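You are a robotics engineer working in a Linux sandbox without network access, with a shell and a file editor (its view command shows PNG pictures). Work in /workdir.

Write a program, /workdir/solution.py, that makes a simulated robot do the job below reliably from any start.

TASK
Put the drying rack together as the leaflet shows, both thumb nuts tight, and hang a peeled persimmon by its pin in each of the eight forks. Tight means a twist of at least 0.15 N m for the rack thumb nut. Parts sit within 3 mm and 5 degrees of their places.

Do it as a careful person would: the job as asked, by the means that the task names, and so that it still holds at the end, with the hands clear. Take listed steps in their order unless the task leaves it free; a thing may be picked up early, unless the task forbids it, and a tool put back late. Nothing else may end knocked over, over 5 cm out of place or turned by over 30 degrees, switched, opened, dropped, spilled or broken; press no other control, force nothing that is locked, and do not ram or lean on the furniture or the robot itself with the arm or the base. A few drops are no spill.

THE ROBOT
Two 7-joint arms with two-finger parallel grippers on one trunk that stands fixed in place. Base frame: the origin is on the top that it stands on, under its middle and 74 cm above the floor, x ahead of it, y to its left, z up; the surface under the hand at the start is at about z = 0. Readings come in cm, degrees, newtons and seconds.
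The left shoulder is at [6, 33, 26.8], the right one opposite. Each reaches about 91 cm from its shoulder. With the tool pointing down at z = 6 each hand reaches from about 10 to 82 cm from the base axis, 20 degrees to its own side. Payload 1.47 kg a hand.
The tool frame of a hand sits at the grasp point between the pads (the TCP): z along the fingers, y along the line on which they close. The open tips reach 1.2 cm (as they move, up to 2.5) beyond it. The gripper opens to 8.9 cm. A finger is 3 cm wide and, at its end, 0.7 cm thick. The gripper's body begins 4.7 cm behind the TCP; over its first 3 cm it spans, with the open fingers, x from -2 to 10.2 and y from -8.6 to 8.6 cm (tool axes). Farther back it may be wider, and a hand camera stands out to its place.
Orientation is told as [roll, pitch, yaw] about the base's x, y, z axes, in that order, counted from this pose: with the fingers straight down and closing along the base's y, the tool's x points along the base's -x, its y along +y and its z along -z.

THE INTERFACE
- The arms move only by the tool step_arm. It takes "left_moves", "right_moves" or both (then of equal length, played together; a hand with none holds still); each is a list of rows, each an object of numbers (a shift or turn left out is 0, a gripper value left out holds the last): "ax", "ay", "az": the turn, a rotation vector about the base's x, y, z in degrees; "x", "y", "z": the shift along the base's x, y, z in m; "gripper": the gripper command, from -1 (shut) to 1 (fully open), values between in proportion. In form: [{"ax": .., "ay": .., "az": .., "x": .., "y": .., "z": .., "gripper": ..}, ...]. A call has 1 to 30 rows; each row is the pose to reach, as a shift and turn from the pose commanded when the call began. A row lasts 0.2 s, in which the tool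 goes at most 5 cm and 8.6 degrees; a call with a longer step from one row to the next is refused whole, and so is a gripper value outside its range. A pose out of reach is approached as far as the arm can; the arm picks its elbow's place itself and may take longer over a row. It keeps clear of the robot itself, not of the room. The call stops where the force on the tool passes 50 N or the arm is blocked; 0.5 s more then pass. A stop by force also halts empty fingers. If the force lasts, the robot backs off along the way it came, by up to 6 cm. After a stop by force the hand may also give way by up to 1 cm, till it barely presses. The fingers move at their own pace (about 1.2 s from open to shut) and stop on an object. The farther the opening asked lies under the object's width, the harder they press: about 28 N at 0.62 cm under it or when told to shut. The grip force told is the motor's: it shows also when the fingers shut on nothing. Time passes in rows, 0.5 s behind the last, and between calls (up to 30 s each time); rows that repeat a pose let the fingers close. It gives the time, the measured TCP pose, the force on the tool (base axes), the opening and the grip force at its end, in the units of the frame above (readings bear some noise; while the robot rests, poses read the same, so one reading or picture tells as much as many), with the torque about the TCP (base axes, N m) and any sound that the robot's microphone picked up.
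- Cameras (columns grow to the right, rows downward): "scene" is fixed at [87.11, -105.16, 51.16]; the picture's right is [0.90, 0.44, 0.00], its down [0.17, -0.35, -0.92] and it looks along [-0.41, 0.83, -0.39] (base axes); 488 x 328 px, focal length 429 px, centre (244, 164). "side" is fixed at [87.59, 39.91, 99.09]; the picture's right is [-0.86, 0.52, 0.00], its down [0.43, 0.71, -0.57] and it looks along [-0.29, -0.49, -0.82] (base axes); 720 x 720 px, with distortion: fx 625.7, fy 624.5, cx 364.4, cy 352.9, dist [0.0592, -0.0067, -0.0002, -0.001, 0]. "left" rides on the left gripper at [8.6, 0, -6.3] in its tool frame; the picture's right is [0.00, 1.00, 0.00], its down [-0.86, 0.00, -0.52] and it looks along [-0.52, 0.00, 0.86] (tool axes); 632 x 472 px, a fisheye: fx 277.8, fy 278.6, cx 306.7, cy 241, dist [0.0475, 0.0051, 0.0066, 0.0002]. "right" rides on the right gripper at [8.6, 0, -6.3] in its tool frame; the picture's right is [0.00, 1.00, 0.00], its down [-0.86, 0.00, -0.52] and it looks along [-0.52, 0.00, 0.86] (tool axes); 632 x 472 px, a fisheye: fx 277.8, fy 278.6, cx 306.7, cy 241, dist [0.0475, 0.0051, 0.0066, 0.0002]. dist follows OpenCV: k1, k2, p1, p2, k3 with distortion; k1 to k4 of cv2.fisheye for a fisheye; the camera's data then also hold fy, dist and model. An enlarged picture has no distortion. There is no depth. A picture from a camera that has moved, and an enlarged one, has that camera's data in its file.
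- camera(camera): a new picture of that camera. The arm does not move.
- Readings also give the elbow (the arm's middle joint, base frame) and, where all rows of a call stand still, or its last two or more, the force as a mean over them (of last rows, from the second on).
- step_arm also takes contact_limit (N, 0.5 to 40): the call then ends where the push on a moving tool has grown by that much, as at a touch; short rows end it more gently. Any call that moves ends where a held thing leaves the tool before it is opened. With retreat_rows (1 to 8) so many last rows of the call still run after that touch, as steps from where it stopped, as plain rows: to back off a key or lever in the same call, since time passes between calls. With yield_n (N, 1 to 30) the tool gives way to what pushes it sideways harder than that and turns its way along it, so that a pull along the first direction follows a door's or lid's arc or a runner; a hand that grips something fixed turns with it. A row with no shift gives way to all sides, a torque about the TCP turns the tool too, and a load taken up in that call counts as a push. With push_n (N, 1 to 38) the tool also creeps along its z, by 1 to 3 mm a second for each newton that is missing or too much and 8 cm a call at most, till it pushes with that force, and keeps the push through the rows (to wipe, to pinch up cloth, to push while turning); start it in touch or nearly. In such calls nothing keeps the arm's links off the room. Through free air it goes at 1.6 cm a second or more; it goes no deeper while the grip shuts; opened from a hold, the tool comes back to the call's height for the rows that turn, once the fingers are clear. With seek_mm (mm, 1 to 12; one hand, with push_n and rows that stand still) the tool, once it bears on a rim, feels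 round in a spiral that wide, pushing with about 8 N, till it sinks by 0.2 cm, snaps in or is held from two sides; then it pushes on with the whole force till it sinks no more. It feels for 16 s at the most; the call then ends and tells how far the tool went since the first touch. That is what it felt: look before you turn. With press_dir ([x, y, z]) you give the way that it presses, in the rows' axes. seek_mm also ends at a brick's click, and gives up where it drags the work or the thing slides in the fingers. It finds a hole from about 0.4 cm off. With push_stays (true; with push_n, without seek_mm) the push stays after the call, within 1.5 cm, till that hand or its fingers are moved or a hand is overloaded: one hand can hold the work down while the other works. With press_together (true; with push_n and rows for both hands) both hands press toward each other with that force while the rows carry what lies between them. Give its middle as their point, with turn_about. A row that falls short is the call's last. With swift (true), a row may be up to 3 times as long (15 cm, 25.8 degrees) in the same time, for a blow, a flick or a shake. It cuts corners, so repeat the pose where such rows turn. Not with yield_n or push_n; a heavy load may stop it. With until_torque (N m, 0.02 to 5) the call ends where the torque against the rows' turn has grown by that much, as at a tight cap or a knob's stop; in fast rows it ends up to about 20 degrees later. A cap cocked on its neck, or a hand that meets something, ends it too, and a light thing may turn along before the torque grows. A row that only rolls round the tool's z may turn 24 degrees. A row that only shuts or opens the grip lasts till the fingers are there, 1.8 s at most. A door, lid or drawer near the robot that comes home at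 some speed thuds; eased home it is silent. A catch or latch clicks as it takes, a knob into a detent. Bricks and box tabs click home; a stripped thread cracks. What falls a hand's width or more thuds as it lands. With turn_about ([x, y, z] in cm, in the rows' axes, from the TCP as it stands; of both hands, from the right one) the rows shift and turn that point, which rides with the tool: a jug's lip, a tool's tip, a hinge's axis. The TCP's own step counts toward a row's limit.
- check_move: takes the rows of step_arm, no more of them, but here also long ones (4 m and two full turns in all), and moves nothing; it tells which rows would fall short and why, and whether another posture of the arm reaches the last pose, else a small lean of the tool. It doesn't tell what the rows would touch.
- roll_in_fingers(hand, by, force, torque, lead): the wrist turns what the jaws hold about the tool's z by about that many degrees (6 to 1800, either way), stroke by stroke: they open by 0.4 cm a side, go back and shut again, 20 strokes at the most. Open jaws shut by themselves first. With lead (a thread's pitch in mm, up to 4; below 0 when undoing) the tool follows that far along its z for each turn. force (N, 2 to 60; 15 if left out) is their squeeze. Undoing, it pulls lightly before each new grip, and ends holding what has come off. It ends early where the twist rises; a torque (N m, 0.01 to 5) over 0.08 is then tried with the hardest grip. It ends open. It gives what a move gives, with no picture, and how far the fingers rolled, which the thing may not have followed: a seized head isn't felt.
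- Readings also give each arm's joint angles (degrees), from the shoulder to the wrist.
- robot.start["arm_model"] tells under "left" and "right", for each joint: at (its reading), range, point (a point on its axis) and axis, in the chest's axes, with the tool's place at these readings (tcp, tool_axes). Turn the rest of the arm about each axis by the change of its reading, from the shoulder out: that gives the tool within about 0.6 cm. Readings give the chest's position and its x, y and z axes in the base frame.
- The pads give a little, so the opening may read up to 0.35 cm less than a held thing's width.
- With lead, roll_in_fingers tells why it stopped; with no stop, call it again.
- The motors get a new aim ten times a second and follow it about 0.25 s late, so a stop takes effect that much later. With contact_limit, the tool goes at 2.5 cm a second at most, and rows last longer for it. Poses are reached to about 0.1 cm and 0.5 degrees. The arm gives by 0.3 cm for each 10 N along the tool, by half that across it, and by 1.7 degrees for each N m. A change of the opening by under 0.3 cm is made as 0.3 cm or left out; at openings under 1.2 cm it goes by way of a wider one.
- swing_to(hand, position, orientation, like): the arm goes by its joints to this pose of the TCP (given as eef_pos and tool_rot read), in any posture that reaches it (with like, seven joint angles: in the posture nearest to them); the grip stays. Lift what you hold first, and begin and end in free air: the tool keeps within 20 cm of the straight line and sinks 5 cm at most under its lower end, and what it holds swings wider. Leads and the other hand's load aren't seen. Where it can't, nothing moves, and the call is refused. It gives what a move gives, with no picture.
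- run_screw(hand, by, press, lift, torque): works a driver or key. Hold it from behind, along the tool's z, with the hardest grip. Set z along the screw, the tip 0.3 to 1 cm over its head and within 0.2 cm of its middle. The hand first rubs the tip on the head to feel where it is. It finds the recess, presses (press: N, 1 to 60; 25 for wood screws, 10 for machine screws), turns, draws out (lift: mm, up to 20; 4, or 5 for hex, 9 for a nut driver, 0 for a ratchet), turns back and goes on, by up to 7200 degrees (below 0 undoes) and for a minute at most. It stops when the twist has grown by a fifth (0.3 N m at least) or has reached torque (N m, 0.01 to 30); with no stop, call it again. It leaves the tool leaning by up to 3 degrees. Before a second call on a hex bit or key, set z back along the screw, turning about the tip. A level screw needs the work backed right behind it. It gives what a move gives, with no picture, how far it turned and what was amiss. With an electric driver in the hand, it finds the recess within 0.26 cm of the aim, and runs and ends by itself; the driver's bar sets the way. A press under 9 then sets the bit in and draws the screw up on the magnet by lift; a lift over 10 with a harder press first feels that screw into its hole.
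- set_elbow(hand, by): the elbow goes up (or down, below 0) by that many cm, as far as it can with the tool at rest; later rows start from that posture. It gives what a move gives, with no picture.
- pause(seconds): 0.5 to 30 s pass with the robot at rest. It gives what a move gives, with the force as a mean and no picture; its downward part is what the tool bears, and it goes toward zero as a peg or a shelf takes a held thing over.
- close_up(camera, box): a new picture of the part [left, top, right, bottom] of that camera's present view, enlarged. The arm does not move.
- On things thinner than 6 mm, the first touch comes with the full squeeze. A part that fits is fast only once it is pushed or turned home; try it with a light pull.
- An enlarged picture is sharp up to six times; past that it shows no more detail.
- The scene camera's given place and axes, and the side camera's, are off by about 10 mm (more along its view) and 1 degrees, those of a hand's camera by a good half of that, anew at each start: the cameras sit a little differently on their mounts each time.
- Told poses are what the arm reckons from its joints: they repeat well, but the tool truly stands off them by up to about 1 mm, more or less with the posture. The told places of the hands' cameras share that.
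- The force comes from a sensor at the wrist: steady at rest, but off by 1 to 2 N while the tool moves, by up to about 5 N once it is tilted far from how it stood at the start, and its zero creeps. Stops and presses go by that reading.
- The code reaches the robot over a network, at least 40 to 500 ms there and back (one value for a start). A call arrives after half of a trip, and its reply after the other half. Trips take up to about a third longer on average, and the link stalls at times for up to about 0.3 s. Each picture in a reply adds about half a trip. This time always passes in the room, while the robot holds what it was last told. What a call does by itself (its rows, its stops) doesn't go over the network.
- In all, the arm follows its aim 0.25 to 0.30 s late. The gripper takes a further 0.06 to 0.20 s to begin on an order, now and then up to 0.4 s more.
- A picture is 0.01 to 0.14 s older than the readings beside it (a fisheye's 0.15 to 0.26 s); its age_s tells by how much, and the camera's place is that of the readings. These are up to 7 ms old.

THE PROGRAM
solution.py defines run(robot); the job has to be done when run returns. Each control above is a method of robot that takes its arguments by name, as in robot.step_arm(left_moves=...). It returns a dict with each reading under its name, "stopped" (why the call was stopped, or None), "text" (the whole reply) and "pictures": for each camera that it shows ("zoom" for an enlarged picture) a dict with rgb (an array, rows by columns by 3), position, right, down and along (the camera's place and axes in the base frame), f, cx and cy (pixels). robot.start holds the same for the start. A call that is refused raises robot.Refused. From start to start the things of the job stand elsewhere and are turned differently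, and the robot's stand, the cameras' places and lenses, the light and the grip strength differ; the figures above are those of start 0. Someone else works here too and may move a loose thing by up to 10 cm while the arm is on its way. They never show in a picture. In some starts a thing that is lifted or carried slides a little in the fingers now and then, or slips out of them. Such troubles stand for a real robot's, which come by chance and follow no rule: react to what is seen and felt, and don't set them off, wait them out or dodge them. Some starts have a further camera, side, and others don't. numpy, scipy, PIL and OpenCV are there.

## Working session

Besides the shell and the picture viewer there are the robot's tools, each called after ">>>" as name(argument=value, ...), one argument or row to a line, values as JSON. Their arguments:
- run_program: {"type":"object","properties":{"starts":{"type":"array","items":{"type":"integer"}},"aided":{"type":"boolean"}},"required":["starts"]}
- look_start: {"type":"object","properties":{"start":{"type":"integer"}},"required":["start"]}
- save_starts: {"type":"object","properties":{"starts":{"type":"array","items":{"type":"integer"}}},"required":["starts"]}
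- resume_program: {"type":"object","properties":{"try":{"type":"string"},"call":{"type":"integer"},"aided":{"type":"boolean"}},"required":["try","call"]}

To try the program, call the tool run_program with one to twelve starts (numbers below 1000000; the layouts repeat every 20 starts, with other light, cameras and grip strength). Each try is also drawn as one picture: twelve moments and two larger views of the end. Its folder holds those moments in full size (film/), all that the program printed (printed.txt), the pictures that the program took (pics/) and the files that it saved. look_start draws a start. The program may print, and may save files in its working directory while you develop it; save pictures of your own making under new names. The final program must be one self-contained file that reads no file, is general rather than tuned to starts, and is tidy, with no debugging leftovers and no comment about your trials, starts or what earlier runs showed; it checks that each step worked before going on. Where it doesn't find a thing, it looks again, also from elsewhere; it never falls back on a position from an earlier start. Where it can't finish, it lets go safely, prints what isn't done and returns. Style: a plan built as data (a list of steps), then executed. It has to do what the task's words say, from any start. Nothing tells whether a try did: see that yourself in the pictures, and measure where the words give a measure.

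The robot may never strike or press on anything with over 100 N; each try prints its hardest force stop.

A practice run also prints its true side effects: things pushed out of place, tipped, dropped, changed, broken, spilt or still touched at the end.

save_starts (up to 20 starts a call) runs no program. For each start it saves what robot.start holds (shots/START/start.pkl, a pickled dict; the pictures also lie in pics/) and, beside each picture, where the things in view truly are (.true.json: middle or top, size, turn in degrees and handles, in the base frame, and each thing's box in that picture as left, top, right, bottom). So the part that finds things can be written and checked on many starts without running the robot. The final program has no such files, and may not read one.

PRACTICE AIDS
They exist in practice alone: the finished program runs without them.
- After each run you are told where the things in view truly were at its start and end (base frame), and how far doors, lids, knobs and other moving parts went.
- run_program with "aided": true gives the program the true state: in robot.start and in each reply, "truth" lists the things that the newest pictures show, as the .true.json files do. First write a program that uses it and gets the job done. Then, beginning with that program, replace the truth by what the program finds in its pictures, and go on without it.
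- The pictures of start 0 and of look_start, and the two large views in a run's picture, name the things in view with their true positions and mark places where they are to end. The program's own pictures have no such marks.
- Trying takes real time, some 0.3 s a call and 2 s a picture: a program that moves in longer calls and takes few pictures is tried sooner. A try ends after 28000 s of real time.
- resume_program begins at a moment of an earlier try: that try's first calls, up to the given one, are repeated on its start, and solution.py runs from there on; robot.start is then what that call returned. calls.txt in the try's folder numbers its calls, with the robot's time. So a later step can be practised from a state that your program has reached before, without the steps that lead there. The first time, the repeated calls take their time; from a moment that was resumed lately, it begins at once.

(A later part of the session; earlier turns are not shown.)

```bash
cd /workdir; cat src/70_job.py
```

```text
# ------------------------------------------------------------------ the work

PECKS = sorted((0.11 * vec(i, j, 0) for i in range(-3, 4) for j in range(-3, 4)), key=norm)[:37]
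TIGHT_TWIST, HEAD_OVER_FORK = 0.26, 0.95


class Job:
    """The two arms, what they know of the scene, and what they can do in it."""

    def __init__(self, robot, places):
        self.link = Link(robot)
        self.arms = [Arm(self.link, name) for name in ("right", "left")]
        self.scene = Scene(places)
        self.hold = None
        self.outlook = 0

    # -- moving and looking

    def switch_to(self, arm):
        """Makes it the working arm, with the other one out of its way."""
        if arm is not self.arm:
            self.park(self.arm)
            self.arm = arm

    def travel(self, arm, goal):
        self.switch_to(arm)
        if arm.swivel > 48.0 and not self.hold:
            self.park(arm)
        arm.follow(self.way(arm, goal))

    def way(self, arm, goal):
        return way_to(self.scene, arm, goal, self.hold) if self.scene.mapped else arm.route(arm.aim, goal)

    def park(self, arm):
        """Takes the hand out of the way, and straightens the arm there."""
        self.arm = arm
        spot = vec(43.0, 46.0 * arm.side, 35.0)
        if norm(arm.aim.p - spot) > 1.0:
            arm.follow(self.way(arm, arm.posed(spot)))
        if arm.swivel > 25.0:
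            arm.unfold(spot)

    def sweep(self, arm):
        """Wide pictures of the arm's half of the table; each outlook takes them from other places."""
        x, yaw, ys = ((56.0, 180.0, (50.0, 28.0, 6.0)), (46.0, 180.0 + 50.0 * arm.side, (40.0, 18.0, -4.0)),
                      (50.0, 180.0 - 70.0 * arm.side, (36.0, 16.0, 0.0)))[self.outlook % 3]
        views = []
        for y in ys:
            self.travel(arm, Pose(arm.within_reach([x, y * arm.side, 32.0]), tool_axes(yaw)))
            views.append(arm.wide_view())
        return views

    def survey(self):
        views = [view for arm in sorted(self.arms, key=lambda arm: arm is not self.arm) for view in self.sweep(arm)]
        self.scene.follow_base(views)
        self.scene.find_furniture(views)
        self.scene.find_loose(views)

    def calibrate(self, arm):
        """Finds how the hand's camera sits on its mount, from pictures of the base."""
        views = []
        for twist, offset in ((0, (0, 0, 26)), (-115, (0, 0, 21)), (-55, (-3, 5, 27)), (55, (0, 0, 20)), (115, (-3, -5, 25))):
            self.travel(arm, arm.posed(arm.within_reach(self.scene.base.p + offset), twist))
            views.append(arm.close_view(self.scene.base.at(BASE.points), 1.5))
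        arm.lens.offset = Pose()
        self.scene.base, shown = calibrate(arm.lens, views, self.scene.base)
        if min(shown) < 0.45:
            raise Trouble(f"the {arm.name} camera's pictures of the base don't agree")

    def unfold_arms(self):
        for arm in self.arms:
            x, y, _ = arm.aim.p
            arm.slide(vec(max(x, 36.0), y, 36.0))
            arm.slide(vec(43.0, 35.0 * arm.side, 36.0))
        for arm in self.arms:
            arm.unfold(vec(43.0, 46.0 * arm.side, 35.0))
            arm.grip(FULL_OPENING)

    def map_table(self):
        scene = self.scene
        views = [view for arm in self.arms for view in self.sweep(arm)]
        scene.find_base(views)
        for arm in reversed(self.arms):
            self.calibrate(arm)
        scene.find_furniture(views)
        scene.find_loose(views)
        scene.holders = [thing.pose for thing in scene.loose if thing.kind is POSTS and thing.pose.tilt < 30.0]
        scene.bearers = next((thing.pose for thing in scene.loose if thing.kind is RAILS), None)
        if not scene.bearers:
            raise Trouble("the rail isn't to be seen")
        scene.first_views = views

    def count_parts(self):
        if missing := self.scene.missing():
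            raise Trouble(f"not every {', '.join(missing)} is to be seen")

    def look_at(self, arm, shape, pose, but=None, border=1.0):
        """An enlarged picture of a thing, with what hides parts of it."""
        view = arm.close_view(pose.at(shape.points), border).behind(self.scene.screens(pose.p, but))
        view.screens = [(other, at) for other, at in view.screens if not (other is shape is BASE)]
        return view

    # -- taking a part

    def choose(self, place):
        """The part for this place: one that has fallen, else one that leaves the places after it well served."""
        scene = self.scene
        things = [thing for thing in scene.loose if thing.kind is place.kind]
        if not things:
            raise Trouble(f"no loose {place.kind.name} is to be seen")
        for thing in things:
            if thing.shown > 0.4 and (thing.pose.tilt > 20.0 or thing.pose.p[2] > TRAY_RIM):
                return thing
        later = scene.places[scene.places.index(place):]
        waiting = [other for other in later if other.kind is place.kind and not other.seen][:len(things)]
        costs = [[min(effort(scene, arm, thing, other) for arm in self.arms) for thing in things] for other in waiting]
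        return things[linear_sum_assignment(costs)[1][0]]

    def inspect(self, arm, thing):
        """Finds from near how the thing lies, from three sides unless it plainly stands. Gives the pictures."""
        kind, views = thing.kind, []
        arm.grip(FULL_OPENING)
        for border in (2.0, 3.0, 3.0):
            self.travel(arm, vantage(self.scene, arm, kind.shape, thing.pose, thing, 8.0, views))
            views.append(self.look_at(arm, kind.shape, thing.pose, thing, border))
            pose, shown = locate(kind.shape, [thing.pose, *thing.guesses], views, RESTING)
            if pose.tilt < 3.5 and shown > 0.55 and (kind is not NUTS or len(views) > 1):
                break
        else:
            pose, shown = max((pose, shown), recognise(thing, views, self.scene.floor(thing.middle)), key=lambda pair: pair[1])
        if shown < 0.42 or not self.scene.allows(thing, pose):
            self.scene.mistaken.append((kind, thing.middle))
            raise Trouble(f"the {kind.name} isn't where it was seen")
        thing.pose = Pose(pose.p, spin(heading(pose.R[:, 2])) @ turn([0, pose.tilt, 0])) if kind is FRUITS else pose
        return views

    def take(self, grasp, views):
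        arm, thing, grip, kind = grasp.arm, grasp.thing, grasp.grip, grasp.thing.kind
        self.scene.missed.append(grasp.tool)
        arm.grip(grasp.opening)
        self.travel(arm, backed(grasp.tool, grasp.standoff))
        near = self.look_at(arm, kind.shape, thing.pose, thing)
        thing.pose = self.settled(thing, [view for view in views if view.lens is arm.lens] + [near])
        if support(kind.shape, thing.pose, [near], 0.1) < 0.28:
            raise Trouble(f"the {kind.name} has moved")
        arm.go(backed(grasp.tool, grasp.standoff))
        if arm.feel(grasp.tool.p - arm.aim.p, 4.0, 0.4):
            short = norm(arm.aim.p - grasp.tool.p)
            arm.go(backed(arm.aim, 0.2) if short < 0.2 else backed(grasp.tool, grasp.standoff), stride=1.0)
            if short >= 0.2:
                raise Trouble(f"the fingers met something at the {kind.name}")
        arm.grip(max(0.0, grip.width - kind.pinch))
        self.scene.loose.remove(thing)
        held = arm.pose.inverse() @ thing.pose
        self.hold = Hold(arm, kind, grip, held.shifted([0.0, -held.at(grip.tips.p)[1], 0.0]), thing.pose)
        if not self.still_held():
            self.hold = None
            arm.grip(grasp.opening)
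            arm.go(backed(grasp.tool, grasp.standoff), stride=1.0)
            raise Trouble(f"the fingers didn't close on the {kind.name}")
        self.scene.missed.pop()
        arm.go(arm.aim.shifted(2.0 * UP), stride=1.0)
        if grip.handle.swings and thing.pose.tilt > 20.0:
            arm.go(backed(arm.aim, 3.5), stride=0.5)
            self.look_in_hand()

    def settled(self, thing, views):
        """The thing's pose from several views; one that all but stands upright on its floor is taken to."""
        shape = thing.kind.shape
        pose = fit(shape, thing.pose, views, leeway(0.4, 4.0), (0.4, 0.25, 0.15))
        if pose.tilt < 3.5:
            floor = self.scene.floor(pose.p)
            prior = level(*pose.p[:2], floor if abs(pose.p[2] - floor) < 0.25 else pose.p[2], pose.yaw)
            pose = fit(shape, pose, views, ON_TABLE, (0.2, 0.12), prior)
        return pose

    def still_held(self):
        arm = self.hold.arm
        return arm.squeeze > 2.0 and abs(arm.opening - self.hold.grip.width) < 0.35

    def check_hold(self):
        if not self.still_held():
            raise Trouble(f"the {self.hold.kind.name} isn't in the fingers")

    def look_in_hand(self):
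        """Measures how the part sits in the fingers: it may have slid along them, and swung about their line."""
        self.check_hold()
        hold, shape = self.hold, self.hold.kind.shape
        pose, axes = hold.now, hold.arm.pose.R
        pivot = pose.at(hold.grip.pivot)
        sag = between(pose.R[:, 2], UP) @ axes[:, 1] if hold.grip.handle.swings else 0.0
        guesses = [Pose(pivot, turn(angle * axes[:, 1])) @ Pose(-pivot) @ pose for angle in np.linspace(0.0, sag, 1 + round(abs(sag) / 12))]
        view = hold.arm.close_view([guess.at(shape.points) for guess in guesses], 1.5)

        def refined(guess):
            swing = about(guess.p - pivot) @ np.r_[0, 0, 0, 1.5 * axes[:, 1]]
            return search(shape, guess, [view], [(np.r_[0.1 * axes[:, 2], 0, 0, 0], 15), (swing, 8)], 2.4)

        starts = [pose] + [found for found, _ in sorted(map(refined, guesses), key=lambda pair: -pair[1])[:3]]
        fits = [fit(shape, start, [view], leeway((0.1, 0.05, 0.1), (0.7, 2.0, 0.7), axes, pivot - start.p)) for start in starts]
        shown = [support(shape, found, [view]) + 0.03 * (found is fits[0]) for found in fits]
        if max(shown) < 0.3:
            raise Trouble(f"the {hold.kind.name} doesn't show in the fingers as it should")
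        hold.pose = hold.arm.pose.inverse() @ fits[np.argmax(shown)]

    def let_go(self, spare=1.6):
        """Opens the fingers and draws them back."""
        hold, self.hold = self.hold, None
        arm = hold.arm
        depth = tip_reach(hold.grip.width) - hold.pose.at(hold.kind.shape.cloud)[:, 2].min()
        arm.grip(hold.grip.width + spare)
        arm.go(backed(arm.aim, depth + 1.5), stride=1.0)

    def landing(self, arm, kind, held, start, foresight=0):
        """A pose at which the arm, from the start pose, can set down a part held that way, or None."""
        poses = list(itertools.islice(landings(self.scene, arm, kind, held, start), max(10, foresight)))
        promising = (pose for pose in poses[:foresight] if leads_on(self.scene, self.arms, Thing(kind, pose)))
        for pose in itertools.islice(itertools.chain(promising, poses), 12):
            tool = pose @ held.inverse()
            if arm.could_go(start, start.shifted(6.0 * UP), tool.shifted(8.0 * UP), tool):
                return pose

    def put_aside(self):
        """Sets the part in hand on a free spot, standing if it can be, or else back where it lay."""
        hold = self.hold
        pose = self.landing(hold.arm, hold.kind, hold.pose, hold.arm.aim, foresight=40) or hold.origin
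        self.travel(hold.arm, hold.tool(pose.shifted(2.5 * UP)))
        self.look_in_hand()
        if hold.grip.handle.swings and hold.now.tilt < pose.tilt:
            pose = Pose([*pose.p[:2], self.scene.floor(pose.p) - (hold.kind.shape.cloud @ hold.now.R[2]).min()], hold.now.R)
        hold.arm.go(hold.tool(pose.shifted(1.0 * UP)), stride=1.0)
        hold.arm.feel(-2.0 * UP, 2.5, 0.15)
        self.let_go()
        self.scene.tried_spots.append(pose.p)
        self.scene.loose.append(Thing(hold.kind, pose, [level(*pose.p[:2], self.scene.floor(pose.p))]))

    def direct_grasp(self, thing, place):
        """A grasp from above after which the arm can seat the thing in the place, or None."""
        if thing.kind is place.kind and thing.pose.tilt < (20.0 if thing.kind is FRUITS else 60.0):
            for arm in sorted(self.arms, key=lambda arm: effort(self.scene, arm, thing, place)):
                for grasp in grasps(self.scene, arm, thing, thing.kind.top_grips):
                    if seats(self.scene, arm, place, grasp.grip.tool(Pose()).inverse()):
                        return grasp

    def odd_grasp(self, thing, margin):
        """A grasp from any side after which the thing can be set down elsewhere, as upright as may be; or None."""
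        grips = list(odd_grips(thing, self.scene.floor(thing.middle)))
        options = [list(itertools.islice(grasps(self.scene, arm, thing, grips, margin), 16)) for arm in self.arms]
        second_best = None
        for grasp in (grasp for some in sorted(filter(None, options), key=lambda some: some[0].cost) for grasp in some):
            arm, grip = grasp.arm, grasp.grip
            self.switch_to(arm)
            if arm.could_go(backed(grasp.tool, grasp.standoff), grasp.tool):
                pose = Pose() if grip.handle.swings else self.landing(arm, thing.kind, grip.tool(Pose()).inverse(), grasp.tool)
                if pose and pose.tilt < grip.rest_tilt + 5.0 and (not second_best or pose.tilt < thing.pose.tilt - 15.0):
                    return grasp
                second_best = second_best or pose and grasp
        return second_best

    def fetch(self, place):
        """Takes a part for the place, after standing it up, handing it on or clearing round it where that has to be."""
        blocked = []
        for _ in range(10):
            thing = self.scene.neighbour(blocked[-1], blocked) if blocked else self.choose(place)
            thing, margin = (thing, CLEAR_MARGIN) if thing else (blocked[0], BRUSHING_MARGIN)
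            grasp = self.direct_grasp(thing, place)
            views = self.inspect(grasp.arm if grasp else min(self.arms, key=lambda arm: norm(arm.shoulder - thing.middle)), thing)
            if grasp := self.direct_grasp(thing, place):
                return self.take(grasp, views)
            blocked.append(thing)
            if grasp := self.odd_grasp(thing, margin):
                self.take(grasp, views)
                self.put_aside()
                blocked.clear()
            elif margin == BRUSHING_MARGIN:
                self.scene.mistaken.append((thing.kind, thing.middle))
                raise Trouble(f"there is no way to take the {place.kind.name} as it lies")
        raise Trouble(f"the {place.kind.name} doesn't come to lie well")

    # -- placing a part

    def present(self, place):
        """Brings a part to where it is put in from, and measures it there. Gives its seat in the base's frame."""
        if not any(seats(self.scene, arm, place, place.kind.top_grips[0].tool(Pose()).inverse()) for arm in self.arms):
            raise Trouble(f"neither hand gets at {place.name}")
        if self.hold and self.hold.grip not in place.kind.top_grips:
            self.put_aside()
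        if not self.hold:
            self.fetch(place)
        hold = self.hold
        options = seats(self.scene, hold.arm, place, hold.pose)
        if not options:
            raise Trouble(f"the {hold.arm.name} hand doesn't reach {place.name}")
        self.travel(hold.arm, hold.arm.eased(hold.tool(self.scene.base @ options[0].shifted(place.approach)), 2.0 * place.lean))
        self.look_in_hand()
        return options[0]

    def measure(self, shape, pose, points, stiffness, but=None):
        """The pose of a thing beyond the part in hand, from a picture of some of its points."""
        hold = self.hold
        screens = [(other, at) for other, at in self.scene.screens(pose.p, but) if other is not shape]
        view = hold.arm.close_view(pose.at(points)).behind(screens + [(hold.kind.shape, hold.now)])
        pose, shown = locate(shape, [pose], [view], stiffness, 0.6, 1.0, (0.25, 0.15, 0.1))
        if shown < 0.35:
            raise Trouble("the rack isn't where it was seen")
        return pose

    def touch(self, pose, above=0.35, below=0.9):
        """Lowers the part from over the pose till it touches. Gives the height that it got to."""
        arm, start = self.hold.arm, self.hold.tool(pose.shifted(above * UP))
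        arm.go(arm.aim.shifted(max(0.0, start.p[2] - arm.aim.p[2]) * UP), start, stride=1.0)
        if arm.force[2] > 6.0:
            raise Trouble(f"the {self.hold.kind.name} bears on something where it should hang free")
        arm.feel(-(above + below) * UP, 3.0, 0.1)
        self.check_hold()
        return self.hold.now.p[2]

    def feel_rim(self, pose, aside):
        """The pose at the height at which the part, held a little aside, meets the rim. If that is early, it has slid."""
        height = self.touch(pose.shifted(aside), 1.5, 0.8)
        if height > pose.p[2] + 0.3:
            self.arm.go(self.arm.aim.shifted(UP), stride=1.0)
            self.look_in_hand()
            height = self.touch(pose.shifted(aside), 1.5, 0.8)
        if height < pose.p[2] - 0.6:
            raise Trouble("the part meets nothing where it should")
        return pose.shifted((height - pose.p[2]) * UP)

    def peck(self, rim, sink, below=0.9):
        """Tries the part at spots round the rim pose; yields each at which it goes deeper by sink."""
        for offset in PECKS:
            spot = rim.shifted(self.hold.arm.aim.R @ offset * [1, 1, 0])
            if self.touch(spot, below=below) < rim.p[2] - sink:
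                yield spot
        raise Trouble(f"the {self.hold.kind.name} doesn't go in")

    def press_down(self, height):
        """Presses lightly, giving way sideways. Gives whether the part got down to that height."""
        for _ in range(3):
            before = self.hold.now.p[2]
            self.hold.arm.step([STILL] * 15, push_n=6.0, yield_n=1.0)
            self.check_hold()
            if before - self.hold.now.p[2] < 0.1 or self.hold.now.p[2] < height + 0.08:
                break
        return self.hold.now.p[2] < height + 0.2

    def leave(self, place, pose):
        place.seen = self.scene.base.inverse() @ pose
        self.scene.tried_spots.clear()
        self.let_go()

    def set_post(self, place):
        seat, scene = self.present(place), self.scene
        socket = place.seat + [[x, y, 1.5] for x in (-4, 4) for y in (-4, 4)]
        scene.base = self.measure(BASE, scene.base, socket, leeway((0.5, 0.5, 0.03), (0.1, 0.1, 0.7)))
        depth = SOCKET_TOP - BASE_TOP
        rim = self.feel_rim((scene.base @ seat).shifted(depth * UP), 0.7 * self.arm.aim.R[:, 1])
        for _ in self.peck(rim, 0.1):
            if self.press_down(rim.p[2] - depth):
                return self.leave(place, scene.base @ seat)
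            if self.hold.now.p[2] < rim.p[2] - 0.8:
                raise Trouble("the post doesn't go all the way down")

    def lay_rail(self, place):
        """Tilts the rail a little, so that its holes find the studs one after the other."""
        seat, scene = self.present(place), self.scene
        scene.base = self.measure(BASE, scene.base, BASE.points, leeway((0.5, 0.5, 0.03), (0.1, 0.1, 1.5)))
        flat, depth, dip = scene.base @ seat, POST_LENGTH - POST_WOOD, 0.3
        tilted = flat.nudged(np.r_[(depth + dip) * UP, flat.R[:, 1] * math.degrees(dip / POST_PITCH)])
        rim = self.feel_rim(tilted, 0.9 * flat.R[:, 0])
        first = next(self.peck(rim, dip, 2 * dip + 0.8))
        if self.hold.now.p[2] > rim.p[2] - 3 * dip:
            first = next(self.peck(first.shifted(-2 * dip * UP), dip, 0.8))
        self.arm.go(self.hold.tool(Pose([*first.p[:2], self.hold.now.p[2]], flat.R)))
        self.arm.feel(-depth * UP, 4.0, 0.2)
        if not self.press_down(max(rim.p[2] - dip - depth, flat.p[2])):
            raise Trouble("the rail doesn't go down on the posts")
        self.leave(place, flat)

    def rail_pose(self, points):
        """The mounted rail, measured past the part in hand about those of its points."""
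        place, = self.scene.placed(RAILS)
        pose = self.scene.base @ place.seen
        stiffness = leeway((0.3, 0.3, 0.04), (1.0, 0.2, 1.0), pose.R)
        pose = self.measure(RAIL, pose, place.seen.local(points), stiffness, place)
        place.seen = self.scene.base.inverse() @ pose
        return pose

    def start_nut(self, place):
        seat, scene = self.present(place), self.scene
        rail = self.rail_pose(place.seat + [[x, y, 0] for x in (-5, 5) for y in (-5, 5)])
        hole = min((rail.at([x, 0.0, RAIL_THICK]) for x in (-POST_PITCH, POST_PITCH)), key=lambda p: norm(p - scene.base.at(place.seat)))
        tip = Pose(hole + (POST_LENGTH - POST_WOOD - RAIL_THICK) * UP, (scene.base @ seat).R)
        rim = self.feel_rim(tip, 0.6 * self.arm.aim.R[:, 1])
        next(self.peck(rim, 0.3))
        self.leave(place, Pose(hole + NUT_RIDE * UP, tip.R))

    def stroke(self, arm, rate):
        """Turns the nut by half a turn, in small steps once it bears. Gives whether it got tight."""
        start, zero = arm.aim, arm.read("ft_torque")[2]
        if not arm.roll(180.0, rate, until_torque=0.08):
            return False
        while (left := wrap(arm.aim.yaw - start.yaw + 90.0) + 90.0) > 1.0:
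            if abs(arm.read("ft_torque")[2] - zero) > TIGHT_TWIST:
                return True
            arm.roll(min(left, 2.5), 2.5)
        return False

    def tighten(self, place):
        """Puts a nut on the stud if there is none, and turns it down half a turn at a time."""
        self.mount(place, Job.start_nut)
        arm = self.arm
        grip = min(NUTS.top_grips[:8], key=lambda grip: abs(arm.twist(grip.tool(self.scene.base @ place.seen)) - 90.0))
        home = grip.tool(self.scene.base @ place.seen)
        self.travel(arm, backed(home, 2.5))
        arm.grip(NUT_FLATS + 1.4)
        if arm.feel(home.p - arm.aim.p, 4.0, 0.4):
            raise Trouble("the fingers met something at the nut")
        for _ in range(20):
            arm.go(grip.tool(self.scene.base @ place.seen))
            arm.grip(0.0)
            if abs(arm.opening - NUT_FLATS) > 0.3:
                raise Trouble("the nut isn't between the fingers")
            start = arm.aim
            tight = self.stroke(arm, 22.5 if place.seen.p[2] > place.seat[2] + 1.5 * NUT_PITCH else 10.0)
            arm.grip(NUT_FLATS + 1.4)
            if tight:
                place.seen = Pose([*place.seen.p[:2], place.seat[2]], spin(arm.aim.yaw - start.yaw) @ place.seen.R)
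                arm.go(backed(arm.aim, 3.0), stride=1.0)
                place.tight = True
                return self.confirm(place, arm)
            arm.roll(-180.0, 22.5)
            place.seen.p[2] = max(place.seat[2], place.seen.p[2] - NUT_PITCH / 2)
        raise Trouble("the nut doesn't get tight")

    def hang(self, place):
        """Slides the pin into the fork with its head over the fork's lips, and lowers it."""
        seat, scene = self.present(place), self.scene
        rail = self.rail_pose([place.seat + [x, y, FRUIT_HEIGHT] for x in (-9, 9) for y in (-4, 2)])
        hold, arm = self.hold, self.arm
        forks = [rail.at([x, y, FORK_TOP]) for x in FORK_PLACES for y in (-FORK_SEAT, FORK_SEAT)]
        fork = min(forks, key=lambda p: norm((p - scene.base.at(place.seat))[:2]))
        outward = rail.R[:, 1] * np.sign(rail.local(fork)[1])
        hung = Pose(fork - (FRUIT_HEIGHT - HEAD_THICK) * UP, (scene.base @ seat).R)
        raised = hung.shifted(HEAD_OVER_FORK * rail.R[:, 2])
        outside, mouth = (arm.eased(hold.tool(raised.shifted(d * outward)), lean * place.lean) for d, lean in ((4.5, 2.0), (2.75, 1.0)))
        arm.go(outside, mouth, stride=0.7)
        for limit in (2.5, 3.0):
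            arm.feel(mouth.p - 2.75 * outward - arm.aim.p, limit, 0.3)
            self.check_hold()
            if (hold.now.at(hold.grip.pivot) - fork) @ outward < 0.4:
                break
        else:
            arm.go(mouth, outside, stride=1.0)
            raise Trouble("the pin doesn't slide into the fork")
        arm.feel(-HEAD_OVER_FORK * UP, 1.5, 0.1)
        self.leave(place, hung)

    def arm_for(self, place):
        """The working arm if it reaches over the place, else the other."""
        over = self.scene.base.at([*place.seat[:2], RAIL_SEAT + 10.0])
        return max(self.arms, key=lambda arm: min(arm.spare_reach(arm.posed(over)), 0.8) + 0.01 * (arm is self.arm))

    def confirm(self, place, arm):
        """Looks whether the part sits in its place, and notes how."""
        scene, shape = self.scene, place.kind.shape
        for height in (7.0, 12.0):
            pose = scene.base @ place.seen
            arm.grip(FULL_OPENING)
            self.travel(arm, vantage(scene, arm, shape, pose, place, height))
            view = self.look_at(arm, shape, pose, place)
            found, shown = locate(shape, [pose], [view], leeway((0.3, 0.3, 0.04), (1.5, 1.5, 5.0)), 0.8)
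            if shown > 0.35 and norm(found.p - pose.p) < 0.55:
                place.seen = scene.base.inverse() @ found
                return
            scene.follow_base([arm.wide_view()])
        place.seen, place.tight = None, False
        raise Trouble(f"the {place.kind.name} doesn't sit in {place.name}")

    def mount(self, place, put):
        if not place.seen:
            put(self, place)
        self.confirm(place, self.arm_for(place))

    # -- when something went wrong

    def back_off(self):
        """Raises the working hand, and opens it if it holds nothing."""
        arm = self.arm
        if self.hold and not self.still_held():
            self.scene.note_fall(self.hold.kind, self.hold.now)
            self.hold = None
        if not self.hold and arm.opening < 3.0:
            arm.grip(arm.opening + 1.4)
        if arm.aim.p[2] < EMPTY_HAND_HEIGHT:
            arm.feel(-4.0 * arm.aim.R[:, 2], 8.0)

    def recover(self, failures):
        """Gets clear and looks round; a part in hand is tried twice before it is set down and taken anew."""
        self.back_off()
        self.outlook = failures // 2 if self.scene.mapped else failures
        if self.hold and failures % 2:
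            self.scene.follow_base([self.arm.wide_view().behind([(self.hold.kind.shape, self.hold.now)])])
        elif self.scene.mapped:
            if self.hold:
                self.put_aside()
            self.survey()

    def empty_hand(self):
        if self.hold:
            self.back_off()
        if self.hold:
            self.put_aside()

    def retire(self):
        """Takes the hands out of the way; a part that is still in one is lowered where it is."""
        if self.hold:
            self.arm.feel(-self.hold.now.p[2] * UP, 3.0)
            self.let_go()
        self.park(self.arm)
```

```bash
cd /workdir; cat src/50_scene.py src/80_plan.py; cat /tmp/t5.py; cat dev/off.py
```

```text
# ------------------------------------------------------------ what is where

PLAINLY_SHOWN = 0.44


def best_views(views, point):
    return sorted(views, key=lambda view: norm(view.eye.p - point) + 99.0 * (not view.clear(point[None])[0]))[:3]


def box_gaps(points, boxes):
    """For each box, the signed distance of the nearest point."""
    if not len(points):
        return np.full(len(boxes), 99.0)
    out = np.maximum(boxes[:, 0::2] - points[:, None], points[:, None] - boxes[:, 1::2])
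    return (np.linalg.norm(np.maximum(out, 0.0), axis=2) + np.minimum(out.max(2), 0.0)).min(0)


def gaps(cloud, pose, boxes, floor=0.0):
    """For each box that rides with the pose, how far it keeps from the cloud and from the floor."""
    points = pose.local(cloud)
    points = points[((points > boxes[:, 0::2].min(0) - 5.0) & (points < boxes[:, 1::2].max(0) + 5.0)).all(1)]
    lowest = pose.p[2] + np.minimum(boxes[:, 0::2] * pose.R[2], boxes[:, 1::2] * pose.R[2]).sum(1)
    return box_gaps(points, boxes), lowest - floor


@dataclass(eq=False)
class Place:
    """Where a part belongs in the base's frame, the offset and greatest lean it is brought in with, and where it was seen."""

    name: str
    kind: Kind
    seat: np.ndarray
    approach: np.ndarray
    lean: float = 0.0
    seen: Pose = None
    tight: bool = False


class Scene:
    """The base, the furniture, the loose and the placed parts, and the sightings and grips that proved wrong."""

    def __init__(self, places):
        self.places = places
        self.base = None
        self.bearers = None
        self.first_views = None
        self.trays, self.holders, self.leaflets, self.loose = [], [], [], []
        self.mistaken, self.missed, self.lost, self.tried_spots = [], [], [], []

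    @property
    def mapped(self):
        return self.first_views is not None

    def placed(self, kind=None):
        return [place for place in self.places if place.seen and kind in (None, place.kind)]

    def mounted(self, but=None):
        """The leaflet and the placed parts, as shapes with their poses."""
        return [(LEAFLET, pose) for pose in self.leaflets] + [
            (place.kind.shape, self.base @ place.seen) for place in self.placed() if place is not but]

    def loose_solids(self, but=None):
        return [(thing.kind.shape, thing.pose) for thing in self.loose if thing is not but]

    def solids(self, but=None):
        return [(BASE, self.base), *((TRAY, pose) for pose in self.trays), *((HOLDER, pose) for pose in self.holders),
                *self.mounted(but), *self.loose_solids(but)]

    def cloud(self, but=None, above=0.0):
        points = np.vstack([pose.at(shape.cloud) for shape, pose in self.solids(but)])
        return points[points[:, 2] > above]

    def screens(self, p, but=None):
        """What may stand in the way of a look at that point."""
        return [(shape, pose) for shape, pose in self.solids(but) if shape is LEAFLET
                or shape is not TRAY and np.linalg.norm(pose.at(shape.cloud[::7]) - p, axis=1).min() < 14.0]

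    def floor(self, p):
        tops = [(self.base, (14.0, 7.5), BASE_TOP)] + [(tray, (15.3, 12.3), TRAY_FLOOR) for tray in self.trays]
        return next((top for pose, half, top in tops if (np.abs(pose.local(p)[:2]) < half).all()), 0.0)

    def find_base(self, views):
        found = Overhead([view.behind((LEAFLET, pose) for pose in self.leaflets) for view in views]).find(BASE_PATTERN, 1)
        if not found:
            raise Trouble("the rack's base isn't to be seen")
        _, x, y, yaw = found[0]
        self.base = level(x, y, 0.0, self.base.yaw + wrap(yaw - self.base.yaw, 180.0) if self.base else yaw)

    def find_furniture(self, views):
        overhead = Overhead(views)
        for poses, shape, pattern, most in ((self.leaflets, LEAFLET, LEAFLET_PATTERN, 1), (self.trays, TRAY, TRAY_PATTERN, 2)):
            found = [locate(shape, [level(x, y, 0.0, yaw)], views, ON_TABLE, 1.2, 3.0, (0.5, 0.3))[0]
                     for _, x, y, yaw in overhead.find(pattern, most)]
            poses[:] = found + [old for old in poses if all(norm(old.p - new.p) > 20.0 for new in found)][:most - len(found)]

    def follow_base(self, views):
        """Finds the base anew if it no longer shows where it was."""
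        if support(BASE, self.base, [view.behind(self.mounted()) for view in views], 0.2) < 0.35:
            before = self.base
            self.find_base(views)
            options = []
            for guess in (before, self.base):
                self.base = guess
                options.append(locate(BASE, [guess], [view.behind(self.mounted()) for view in views], ON_TABLE, 1.5))
            self.base = max(options, key=lambda pair: pair[1])[0]

    def wanted(self, kind):
        return kind.count - len(self.placed(kind)) - sum(thing.kind is kind for thing in self.loose)

    def allows(self, thing, pose):
        """Whether the thing can lie that way: in nothing else, and on the floor or on something."""
        middle, cloud = pose.at([0.0, 0.0, thing.kind.middle]), pose.at(thing.kind.shape.cloud)
        if any(shape.contains(at.local(middle)) for shape, at in self.solids(thing) if shape not in (HOLDER, LEAFLET)):
            return False
        if any(norm(middle - other.middle) < 1.9 for other in self.loose if other is not thing):
            return False
        return cloud[:, 2].min() < self.floor(middle) + 1.4 or cKDTree(self.cloud(thing)).query(cloud)[0].min() < 0.8

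    def admit(self, things):
        """Takes on the likeliest of the things, as long as some are wanted."""
        for thing in sorted(things, key=lambda thing: -thing.merit):
            if self.wanted(thing.kind) > 0 and thing not in self.loose and self.allows(thing, thing.pose):
                self.loose.append(thing)

    def find_loose(self, views):
        """Replaces the loose parts by those that the views show; each kind hides what lies behind it from the next."""
        before, self.loose, doubtful = self.loose, [], []
        for kind in filter(self.wanted, KINDS):
            overhead = Overhead([view.behind(self.mounted() + self.loose_solids()) for view in views])
            for thing in self.matches(kind, overhead):
                thing.pose, shown = locate(kind.shape, thing.guesses, best_views(overhead.views, thing.middle), RESTING)
                thing.shown = shown * self.trust(thing)
                doubtful.append(thing)
            unseen = [thing for thing in before if not overhead.sees(thing.middle[None])]
            for things in (doubtful, unseen):
                self.admit(thing for thing in things if thing.kind is kind and thing.shown > PLAINLY_SHOWN)
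        self.lost += [(thing.kind, thing.middle) for thing in before if all(norm(thing.middle - now.middle) > 2.0 for now in self.loose)]
        for kind in filter(self.wanted, KINDS):
            for thing in doubtful:
                thing.score *= self.nearness(thing) if thing.kind is kind else 1.0
            self.admit(self.strays(kind, views) + [thing for thing in doubtful if thing.kind is kind])

    def matches(self, kind, overhead, lenient=False):
        """Where the colours tell of a part of that kind."""
        for pattern, attitudes in kind.rests:
            for score, x, y, yaw in overhead.find(pattern, self.wanted(kind) + 2, lenient):
                guesses = [level(x, y, overhead.lift or self.floor(vec(x, y, 0.0)), yaw) @ attitude for attitude in attitudes]
                yield Thing(kind, guesses[0], guesses, score)

    def strays(self, kind, views):
        """Parts that lie in no usual way: leaning, on top of something, or far off. Wood counts only where it is new."""
        rack = tuple(self.base.p[axis] + side * 17.0 for axis in (0, 1) for side in (-1, 1))
        matches, found = [], []
        for lift, area in ((0.0, WIDE_AREA), (2.5, WIDE_AREA), (5.0, rack), (9.0, rack), (13.0, rack)):
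            screens = [(shape, pose) for shape, pose in self.mounted() + self.loose_solids()
                       if shape is kind.shape or pose.at(shape.cloud)[:, 2].max() > lift + 4.0]
            overhead = Overhead([view.behind(screens) for view in views], lift, area, self.first_views if kind is POSTS else None)
            matches += self.matches(kind, overhead, lenient=True)
        for thing in matches:
            thing.score *= self.nearness(thing)
        for thing in sorted(matches, key=lambda thing: -thing.score * self.trust(thing)):
            if len(found) < self.wanted(kind) + 2 and all(norm((thing.middle - other.middle)[:2]) > 3.0 for other in found):
                near = best_views([view.behind(self.screens(thing.middle)) for view in views], thing.middle)
                thing.pose, shown = recognise(thing, near, self.floor(thing.middle))
                thing.shown = shown * self.trust(thing)
                found.append(thing)
        return found

    def trust(self, thing):
        """Less than 1 where such a part was looked for in vain."""
        return 0.5 ** sum(kind is thing.kind and norm(thing.middle - p) < 2.5 for kind, p in self.mistaken)

    def nearness(self, thing):
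        """Up to 1 near where such a part got lost."""
        return 0.25 + 0.75 * max((math.exp(-(norm((thing.middle - p)[:2]) / 25.0) ** 2) for kind, p in self.lost if kind is thing.kind), default=0.0)

    def neighbour(self, thing, but):
        """The nearest loose part that may keep the fingers from the thing, or None."""
        tree = cKDTree(thing.cloud)
        near = {other: tree.query(other.cloud)[0].min() for other in self.loose if other not in but and other.kind.landings}
        return min((other for other in near if near[other] < 7.0), key=near.get, default=None)

    def note_fall(self, kind, pose):
        """A part that left the fingers right over the next empty place is taken to sit there, till that is looked at."""
        self.lost.append((kind, pose.at([0.0, 0.0, kind.middle])))
        place = next((place for place in self.places if place.kind is kind and not place.seen), None)
        pose = self.base.inverse() @ pose
        if place and norm((pose.p - place.seat)[:2]) < 1.0 and pose.p[2] < place.seat[2] + 5.0:
            place.seen = level(*place.seat + NUT_RIDE * (kind is NUTS) * UP, round(pose.yaw / kind.period) * kind.period)

    def missing(self):
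        """The names of what there should be more of."""
        return ["tray"] * (len(self.trays) < 2) + ["leaflet"] * (not self.leaflets) + [kind.name for kind in KINDS if self.wanted(kind)]


# ------------------------------------------------------------------ the plan

@dataclass
class Step:
    """One step of the plan. The steps after a vital one can't be done without it."""

    text: str
    action: object
    arguments: tuple = ()
    vital: bool = True
    attempts: int = 14


ENDING = [Step("setting down what is in hand", Job.empty_hand, attempts=3), Step("clearing the hands", Job.retire, attempts=3)]


def rack_places():
    ends = list(zip(("first", "second"), (-POST_PITCH, POST_PITCH)))
    hanging = RAIL_SEAT + FORK_TOP - (FRUIT_HEIGHT - HEAD_THICK)
    return ([Place(f"the {name} socket", POSTS, vec(x, 0, BASE_TOP), 4.6 * UP) for name, x in ends]
            + [Place("the posts", RAILS, vec(0, 0, RAIL_SEAT), 4.3 * UP)]
            + [Place(f"the {name} stud", NUTS, vec(x, 0, RAIL_SEAT + RAIL_THICK), 2.6 * UP) for name, x in ends]
            + [Place(f"fork {number}", FRUITS, vec(x, side * FORK_SEAT, hanging), vec(0, side * 5.5, 1.8), 8.0)
               for number, (side, x) in enumerate(itertools.product((-1, 1), FORK_PLACES), 1)])


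def make_plan(places):
    puts = {POSTS: Job.set_post, RAILS: Job.lay_rail, FRUITS: Job.hang}
    plan = [Step("unfolding the arms", Job.unfold_arms, attempts=3),
            Step("mapping the table", Job.map_table, attempts=4),
            Step("counting the parts", Job.count_parts, vital=False, attempts=3)]
    for place in places:
        if place.kind is NUTS:
            plan.append(Step(f"a tight thumb nut on {place.name}", Job.tighten, (place,)))
        else:
            plan.append(Step(f"a {place.kind.name} at {place.name}", Job.mount, (place, puts[place.kind]), place.kind is not FRUITS))
    return plan + [Step(f"a last look at {place.name}", Job.mount, (place, Job.hang), False, 4) for place in places if place.kind is FRUITS]


def carry_out(job, step):
    """Tries the step, and again after each trouble. Gives whether it worked."""
    for failures in range(step.attempts):
        try:
            if failures:
                job.recover(failures)
            step.action(job, *step.arguments)
            return True
        except Trouble as trouble:
            print(f"{step.text}: {trouble}")
    return False


def run(robot):
    places = rack_places()
    job = Job(robot, places)
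    for step in make_plan(places):
        if not carry_out(job, step) and step.vital:
            break
    for step in ENDING:
        carry_out(job, step)
    undone = [place for place in places if not (place.tight if place.kind is NUTS else place.seen)]
    for kind, group in itertools.groupby(undone, lambda place: place.kind):
        print(f"Not done: the {kind.name} at {', '.join(place.name for place in group)}.")
    if not undone:
        print("The rack is built and all eight persimmons hang in it.")
exec(open('/workdir/dev/off.py').read())
import sys
def chain(sc,arms,kind,pose,place):
    out=[]; sc.tried_spots.clear()
    for _ in range(6):
        th=Thing(kind,pose)
        if th.pose.tilt<(20 if kind is FRUITS else 60) and any(seats(sc,a,place,g.grip.tool(Pose()).inverse()) for a in arms for g in itertools.islice(grasps(sc,a,th,kind.top_grips),4)): return out+['OK']
        G=list(odd_grips(th,sc.floor(th.middle))); done=None
        for m in (CLEAR_MARGIN,BRUSHING_MARGIN):
            opts=[list(itertools.islice(grasps(sc,a,th,G,m),16)) for a in arms]
            for g in (g for some in sorted(filter(None,opts),key=lambda s:s[0].cost) for g in some):
                ls=list(itertools.islice(landings(sc,g.arm,kind,g.grip.tool(Pose()).inverse(),g.tool),40)); l=next(itertools.chain((x for x in ls if leads_on(sc,arms,Thing(kind,x))),ls),None)
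                if l: done=l; break
            if done: break
        if not done: return out+['STUCK']
        out.append(f"{g.arm.name[0]}{math.degrees(math.acos(-g.tool.R[2,2])):.0f}{'!'*(m<0)}>({l.p[0]:.0f},{l.p[1]:.0f})t{l.tilt:.0f}"); pose=l; sc.tried_spots.append(l.p)
    return out+['LOOP']
run,s=int(sys.argv[1]),int(sys.argv[2]); sc,arms=setup(run,s); sc.loose=[t for t in sc.loose if t.kind is FRUITS]; rng=np.random.default_rng(s); n=0
while n<4:
    p=vec(rng.uniform(34,66),rng.uniform(-45,35),0); p[2]=sc.floor(p)+0.65; P=at(NUTS,p,180,rng.uniform(0,45))
    if cKDTree(sc.cloud(None,p[2]-0.4)[:,:2]).query(p[:2])[0]<1.6: continue
    n+=1; t=time.time(); print(s,p.round(0),*chain(sc,arms,NUTS,P,sc.places[3]),f'{time.time()-t:.0f}s',flush=True)
exec(open('/workdir/dev/lib.py').read())
import time
def scene_of(run,s):
    L=loadlog(run,s); ln=lenses(run,s); sc=Scene(rack_places())
    W=[(n,mkview(p,ln[p['cam']])) for n,p in L.items() if not p['zoom'] and p['cam'] in ln]
    V=[v for n,v in W[:6]]; f=[f for f in loadfits(run,s) if f[1]=='base'][0]; sc.base=Pose(f[2],f[3])
    t=time.time(); sc.find_furniture(V); sc.find_loose(V); rep(sc,t)
    sc.holders=[t.pose for t in sc.loose if t.kind is POSTS]; sc.bearers=sc.loose[0].pose; sc.first_views=V
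    return sc,W
def rep(sc,t,kinds=KINDS): print(round(time.time()-t,1),' | '.join(f"{t.kind.name[:4]} {np.round(t.middle,1)} t{t.pose.tilt:.0f} {t.score:.2f}/{t.shown:.2f}" for t in sc.loose if t.kind in kinds))
import pickle
class R: pass
def at(kind,mid,tilt,hd): return level(*mid,hd)@Pose(R=turn([0,tilt,0]))@Pose((0,0,-kind.middle))
def test(sc,arms,kind,pose):
    th=Thing(kind,pose); t=time.time(); G=list(odd_grips(th,sc.floor(th.middle))); t1=time.time()-t
    for arm in arms:
        t=time.time(); O=list(itertools.islice(grasps(sc,arm,th,G),16)); t2=time.time()-t
        s=f'{kind.name[:4]} {th.middle.round(0)} t{pose.tilt:.0f} {arm.name[0]} {len(G)} {t2:.1f}s n{len(O)}'
        if O:
            g=O[0]; t=time.time(); l=next(landings(sc,arm,kind,g.grip.tool(Pose()).inverse()),None)
            s+=f' w{g.grip.width} lean {math.degrees(math.acos(min(1,-g.tool.R[2,2]))):.0f} pitch {math.degrees(math.acos(np.clip(-g.grip.tips.R[2,2],-1,1))):.0f} cost {g.cost:.1f} {g.grip.tips.p.round(2)} land {l and (l.p.round(0).tolist(),round(l.tilt))} {time.time()-t:.1f}s'
        print(s)
rep=lambda *a:0
def setup(run,s,n=3):
    sc,W=scene_of(run,s); r=R(); r.start=pickle.load(open(f'/workdir/shots/{s}/start.pkl','rb')); link=Link(r); arms=[Arm(link,n) for n in('right','left')]
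    for p in sc.places[:n]: p.seen=level(*p.seat)
    for k in (POSTS,RAILS):
        if not sc.wanted(k)>=0: sc.loose=[t for t in sc.loose if t.kind is not k]
    return sc,arms
```

```bash
cd /workdir; dev/mk.sh dev/trace.py; cat dev/mk.sh; (timeout 500 python3 /tmp/t5.py 25 13 2>&1 | tail -8); cat src/25_parts.py
```

```text
#!/bin/sh
cd /workdir; if [ -z "$1" ]; then cat src/*.py > solution.py; else cat src/*.py dev/devtools.py "$@" > solution.py; fi; python3 -m py_compile solution.py
13 [62. 23.  1.] l0>(44,11)t180 l60>(44,10)t90 l30>(52,16)t0 OK 7s
13 [ 37. -10.   1.] STUCK 3s
13 [47. -4.  3.] l45>(44,11)t180 l60>(46,16)t90 l30>(52,16)t0 OK 7s
13 [60. -5.  1.] r15>(44,11)t180 l60>(44,10)t90 l30>(52,16)t0 OK 9s
# --------------------------------------------------------------------- parts

TRAY_FLOOR, TRAY_RIM = 0.5, 1.5
BASE_TOP, SOCKET_TOP, POST_PITCH = 2.0, 4.8, 8.0
POST_WOOD, POST_LENGTH, POST_WIDTH = 10.5, 13.2, 2.0
RAIL_THICK, RAIL_WIDTH, RAIL_SEAT = 1.6, 2.4, BASE_TOP + POST_WOOD
FORK_PLACES, FORK_TOP, FORK_SEAT = (-12.0, -4.0, 4.0, 12.0), 0.5, 4.55
NUT_HEIGHT, NUT_BOSS, NUT_FLATS, NUT_PITCH, NUT_RIDE = 1.9, 0.6, 2.6, 0.1, 0.58
FRUIT_HEIGHT, FRUIT_SHOULDER, FRUIT_MIDDLE = 6.5, 4.5, 2.2
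HEAD_WIDTH, HEAD_THICK = 1.6, 0.3


def base_shape():
    shape = Shape(0.5, 0.8)
    shape.prism(oblong(-14, 14, -7.5, 7.5), 0, BASE_TOP, top=0, bottom=0, sides=0)
    for side in (-1, 1):
        shape.line(oblong(-13, 13, side * 2.41, side * 6.79), BASE_TOP + 0.04)
        shape.prism(square(1.74) + [side * POST_PITCH, 0], BASE_TOP, SOCKET_TOP, bottom=0)
        shape.line(square(1.055) + [side * POST_PITCH, 0], SOCKET_TOP - 0.01, 2.0)
    return shape.done()


def post_shape():
    shape = Shape(0.25)
    shape.prism(square(0.97), 0.03, POST_WOOD)
    shape.prism(ring(0.295, 12), POST_WOOD, POST_LENGTH, bottom=0, creases=False)
    return shape.done()


def rail_shape():
    shape = Shape(0.35)
    shape.prism(oblong(-13.48, 13.48, -1.19, 1.19), 0, RAIL_THICK, bottom=0.5)
    for side in (-1, 1):
        shape.line(ring(0.395, 12) + [side * POST_PITCH, 0], RAIL_THICK, 2.0)
        for place in FORK_PLACES:
            shape.prism(oblong(-0.94, 0.94, 1.2, 4.09) * side + [place, 0], 0.03, FORK_TOP, top=0, bottom=0, sides=0)
            shape.line(np.array([[-0.35, 4.09], [0.35, 4.09]]) * side + [place, 0], FORK_TOP, closed=False)
            for hand in (-1, 1):
                prong = np.array([[0.35, 1.2], [0.94, 1.2], [0.94, 6.07], [0.7, 6.07], [0.35, 5.4]]) * [hand, 1]
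                shape.prism(prong[::hand] * side + [place, 0], 0.03, FORK_TOP, sides=0, creases=False)
    return shape.done()


def nut_shape():
    shape = Shape(0.15)
    shape.prism(ring(1.405, 8, 22.5), NUT_BOSS, NUT_HEIGHT)
    shape.prism(ring(0.8, 16), 0, NUT_BOSS, top=0, bottom=0.5, sides=0.5, creases=False)
    shape.line(ring(0.335, 12), NUT_HEIGHT)
    shape.line(ring(0.335, 12), 0.0, face=-UP)
    return shape.done()


def fruit_shape():
    shape = Shape(0.3)
    shape.lathe([(1.4, 0), (2.05, 0.32), (2.58, 1.4), (2.54, 3.13), (2.08, 3.96), (1.18, 4.34)], 20, 0.4)
    shape.prism(ring(0.2, 10), FRUIT_SHOULDER, FRUIT_HEIGHT - HEAD_THICK, top=0, bottom=0)
    shape.prism(ring(0.785, 24), FRUIT_HEIGHT - HEAD_THICK + 0.03, FRUIT_HEIGHT - 0.02, 2.0, 2.0, 2.0, creases=False)
    return shape.done()


def tray_shape():
    shape = Shape(0.7, 0.6)
    shape.prism(oblong(-15.3, 15.3, -12.3, 12.3), 0, TRAY_FLOOR, top=0, bottom=0, sides=0)
    for side in (-1, 1):
        shape.prism(oblong(-15.3, 15.3, 12.3, 12.8) * side, 0, TRAY_RIM, sides=0, creases=False)
        shape.prism(oblong(15.3, 15.8, -12.3, 12.3) * side, 0, TRAY_RIM, sides=0, creases=False)
    return shape.done()


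def holder_shape():
    """The sleeve that a post stands in on its tray."""
    shape = Shape(1.0)
    shape.prism(square(1.75), 0, 2.0)
    return shape.done()


def leaflet_front(z):
    """The leaflet leans back from its lower edge."""
    return -10.15 + z / math.tan(math.radians(60.0))


def leaflet_shape():
    shape = Shape(1.0, 1.0)
    sheet = [vec(x, leaflet_front(z), z) for x, z in ((-21, 0.6), (21, 0.6), (21, 26.5), (-21, 26.5))]
    shape.block(sheet + [vec(x, y, 0.0) for x in (-21, 21) for y in (-9.6, 9.65)])
    face = unit(np.cross(sheet[1] - sheet[0], sheet[2] - sheet[1]))
    for a, b in zip(sheet[-1:] + sheet[:2], sheet[:3]):
        shape.edge(a, b, face, face)
    return shape.done()


BASE, POST, RAIL, NUT, FRUIT = base_shape(), post_shape(), rail_shape(), nut_shape(), fruit_shape()
TRAY, HOLDER, LEAFLET = tray_shape(), holder_shape(), leaflet_shape()
```

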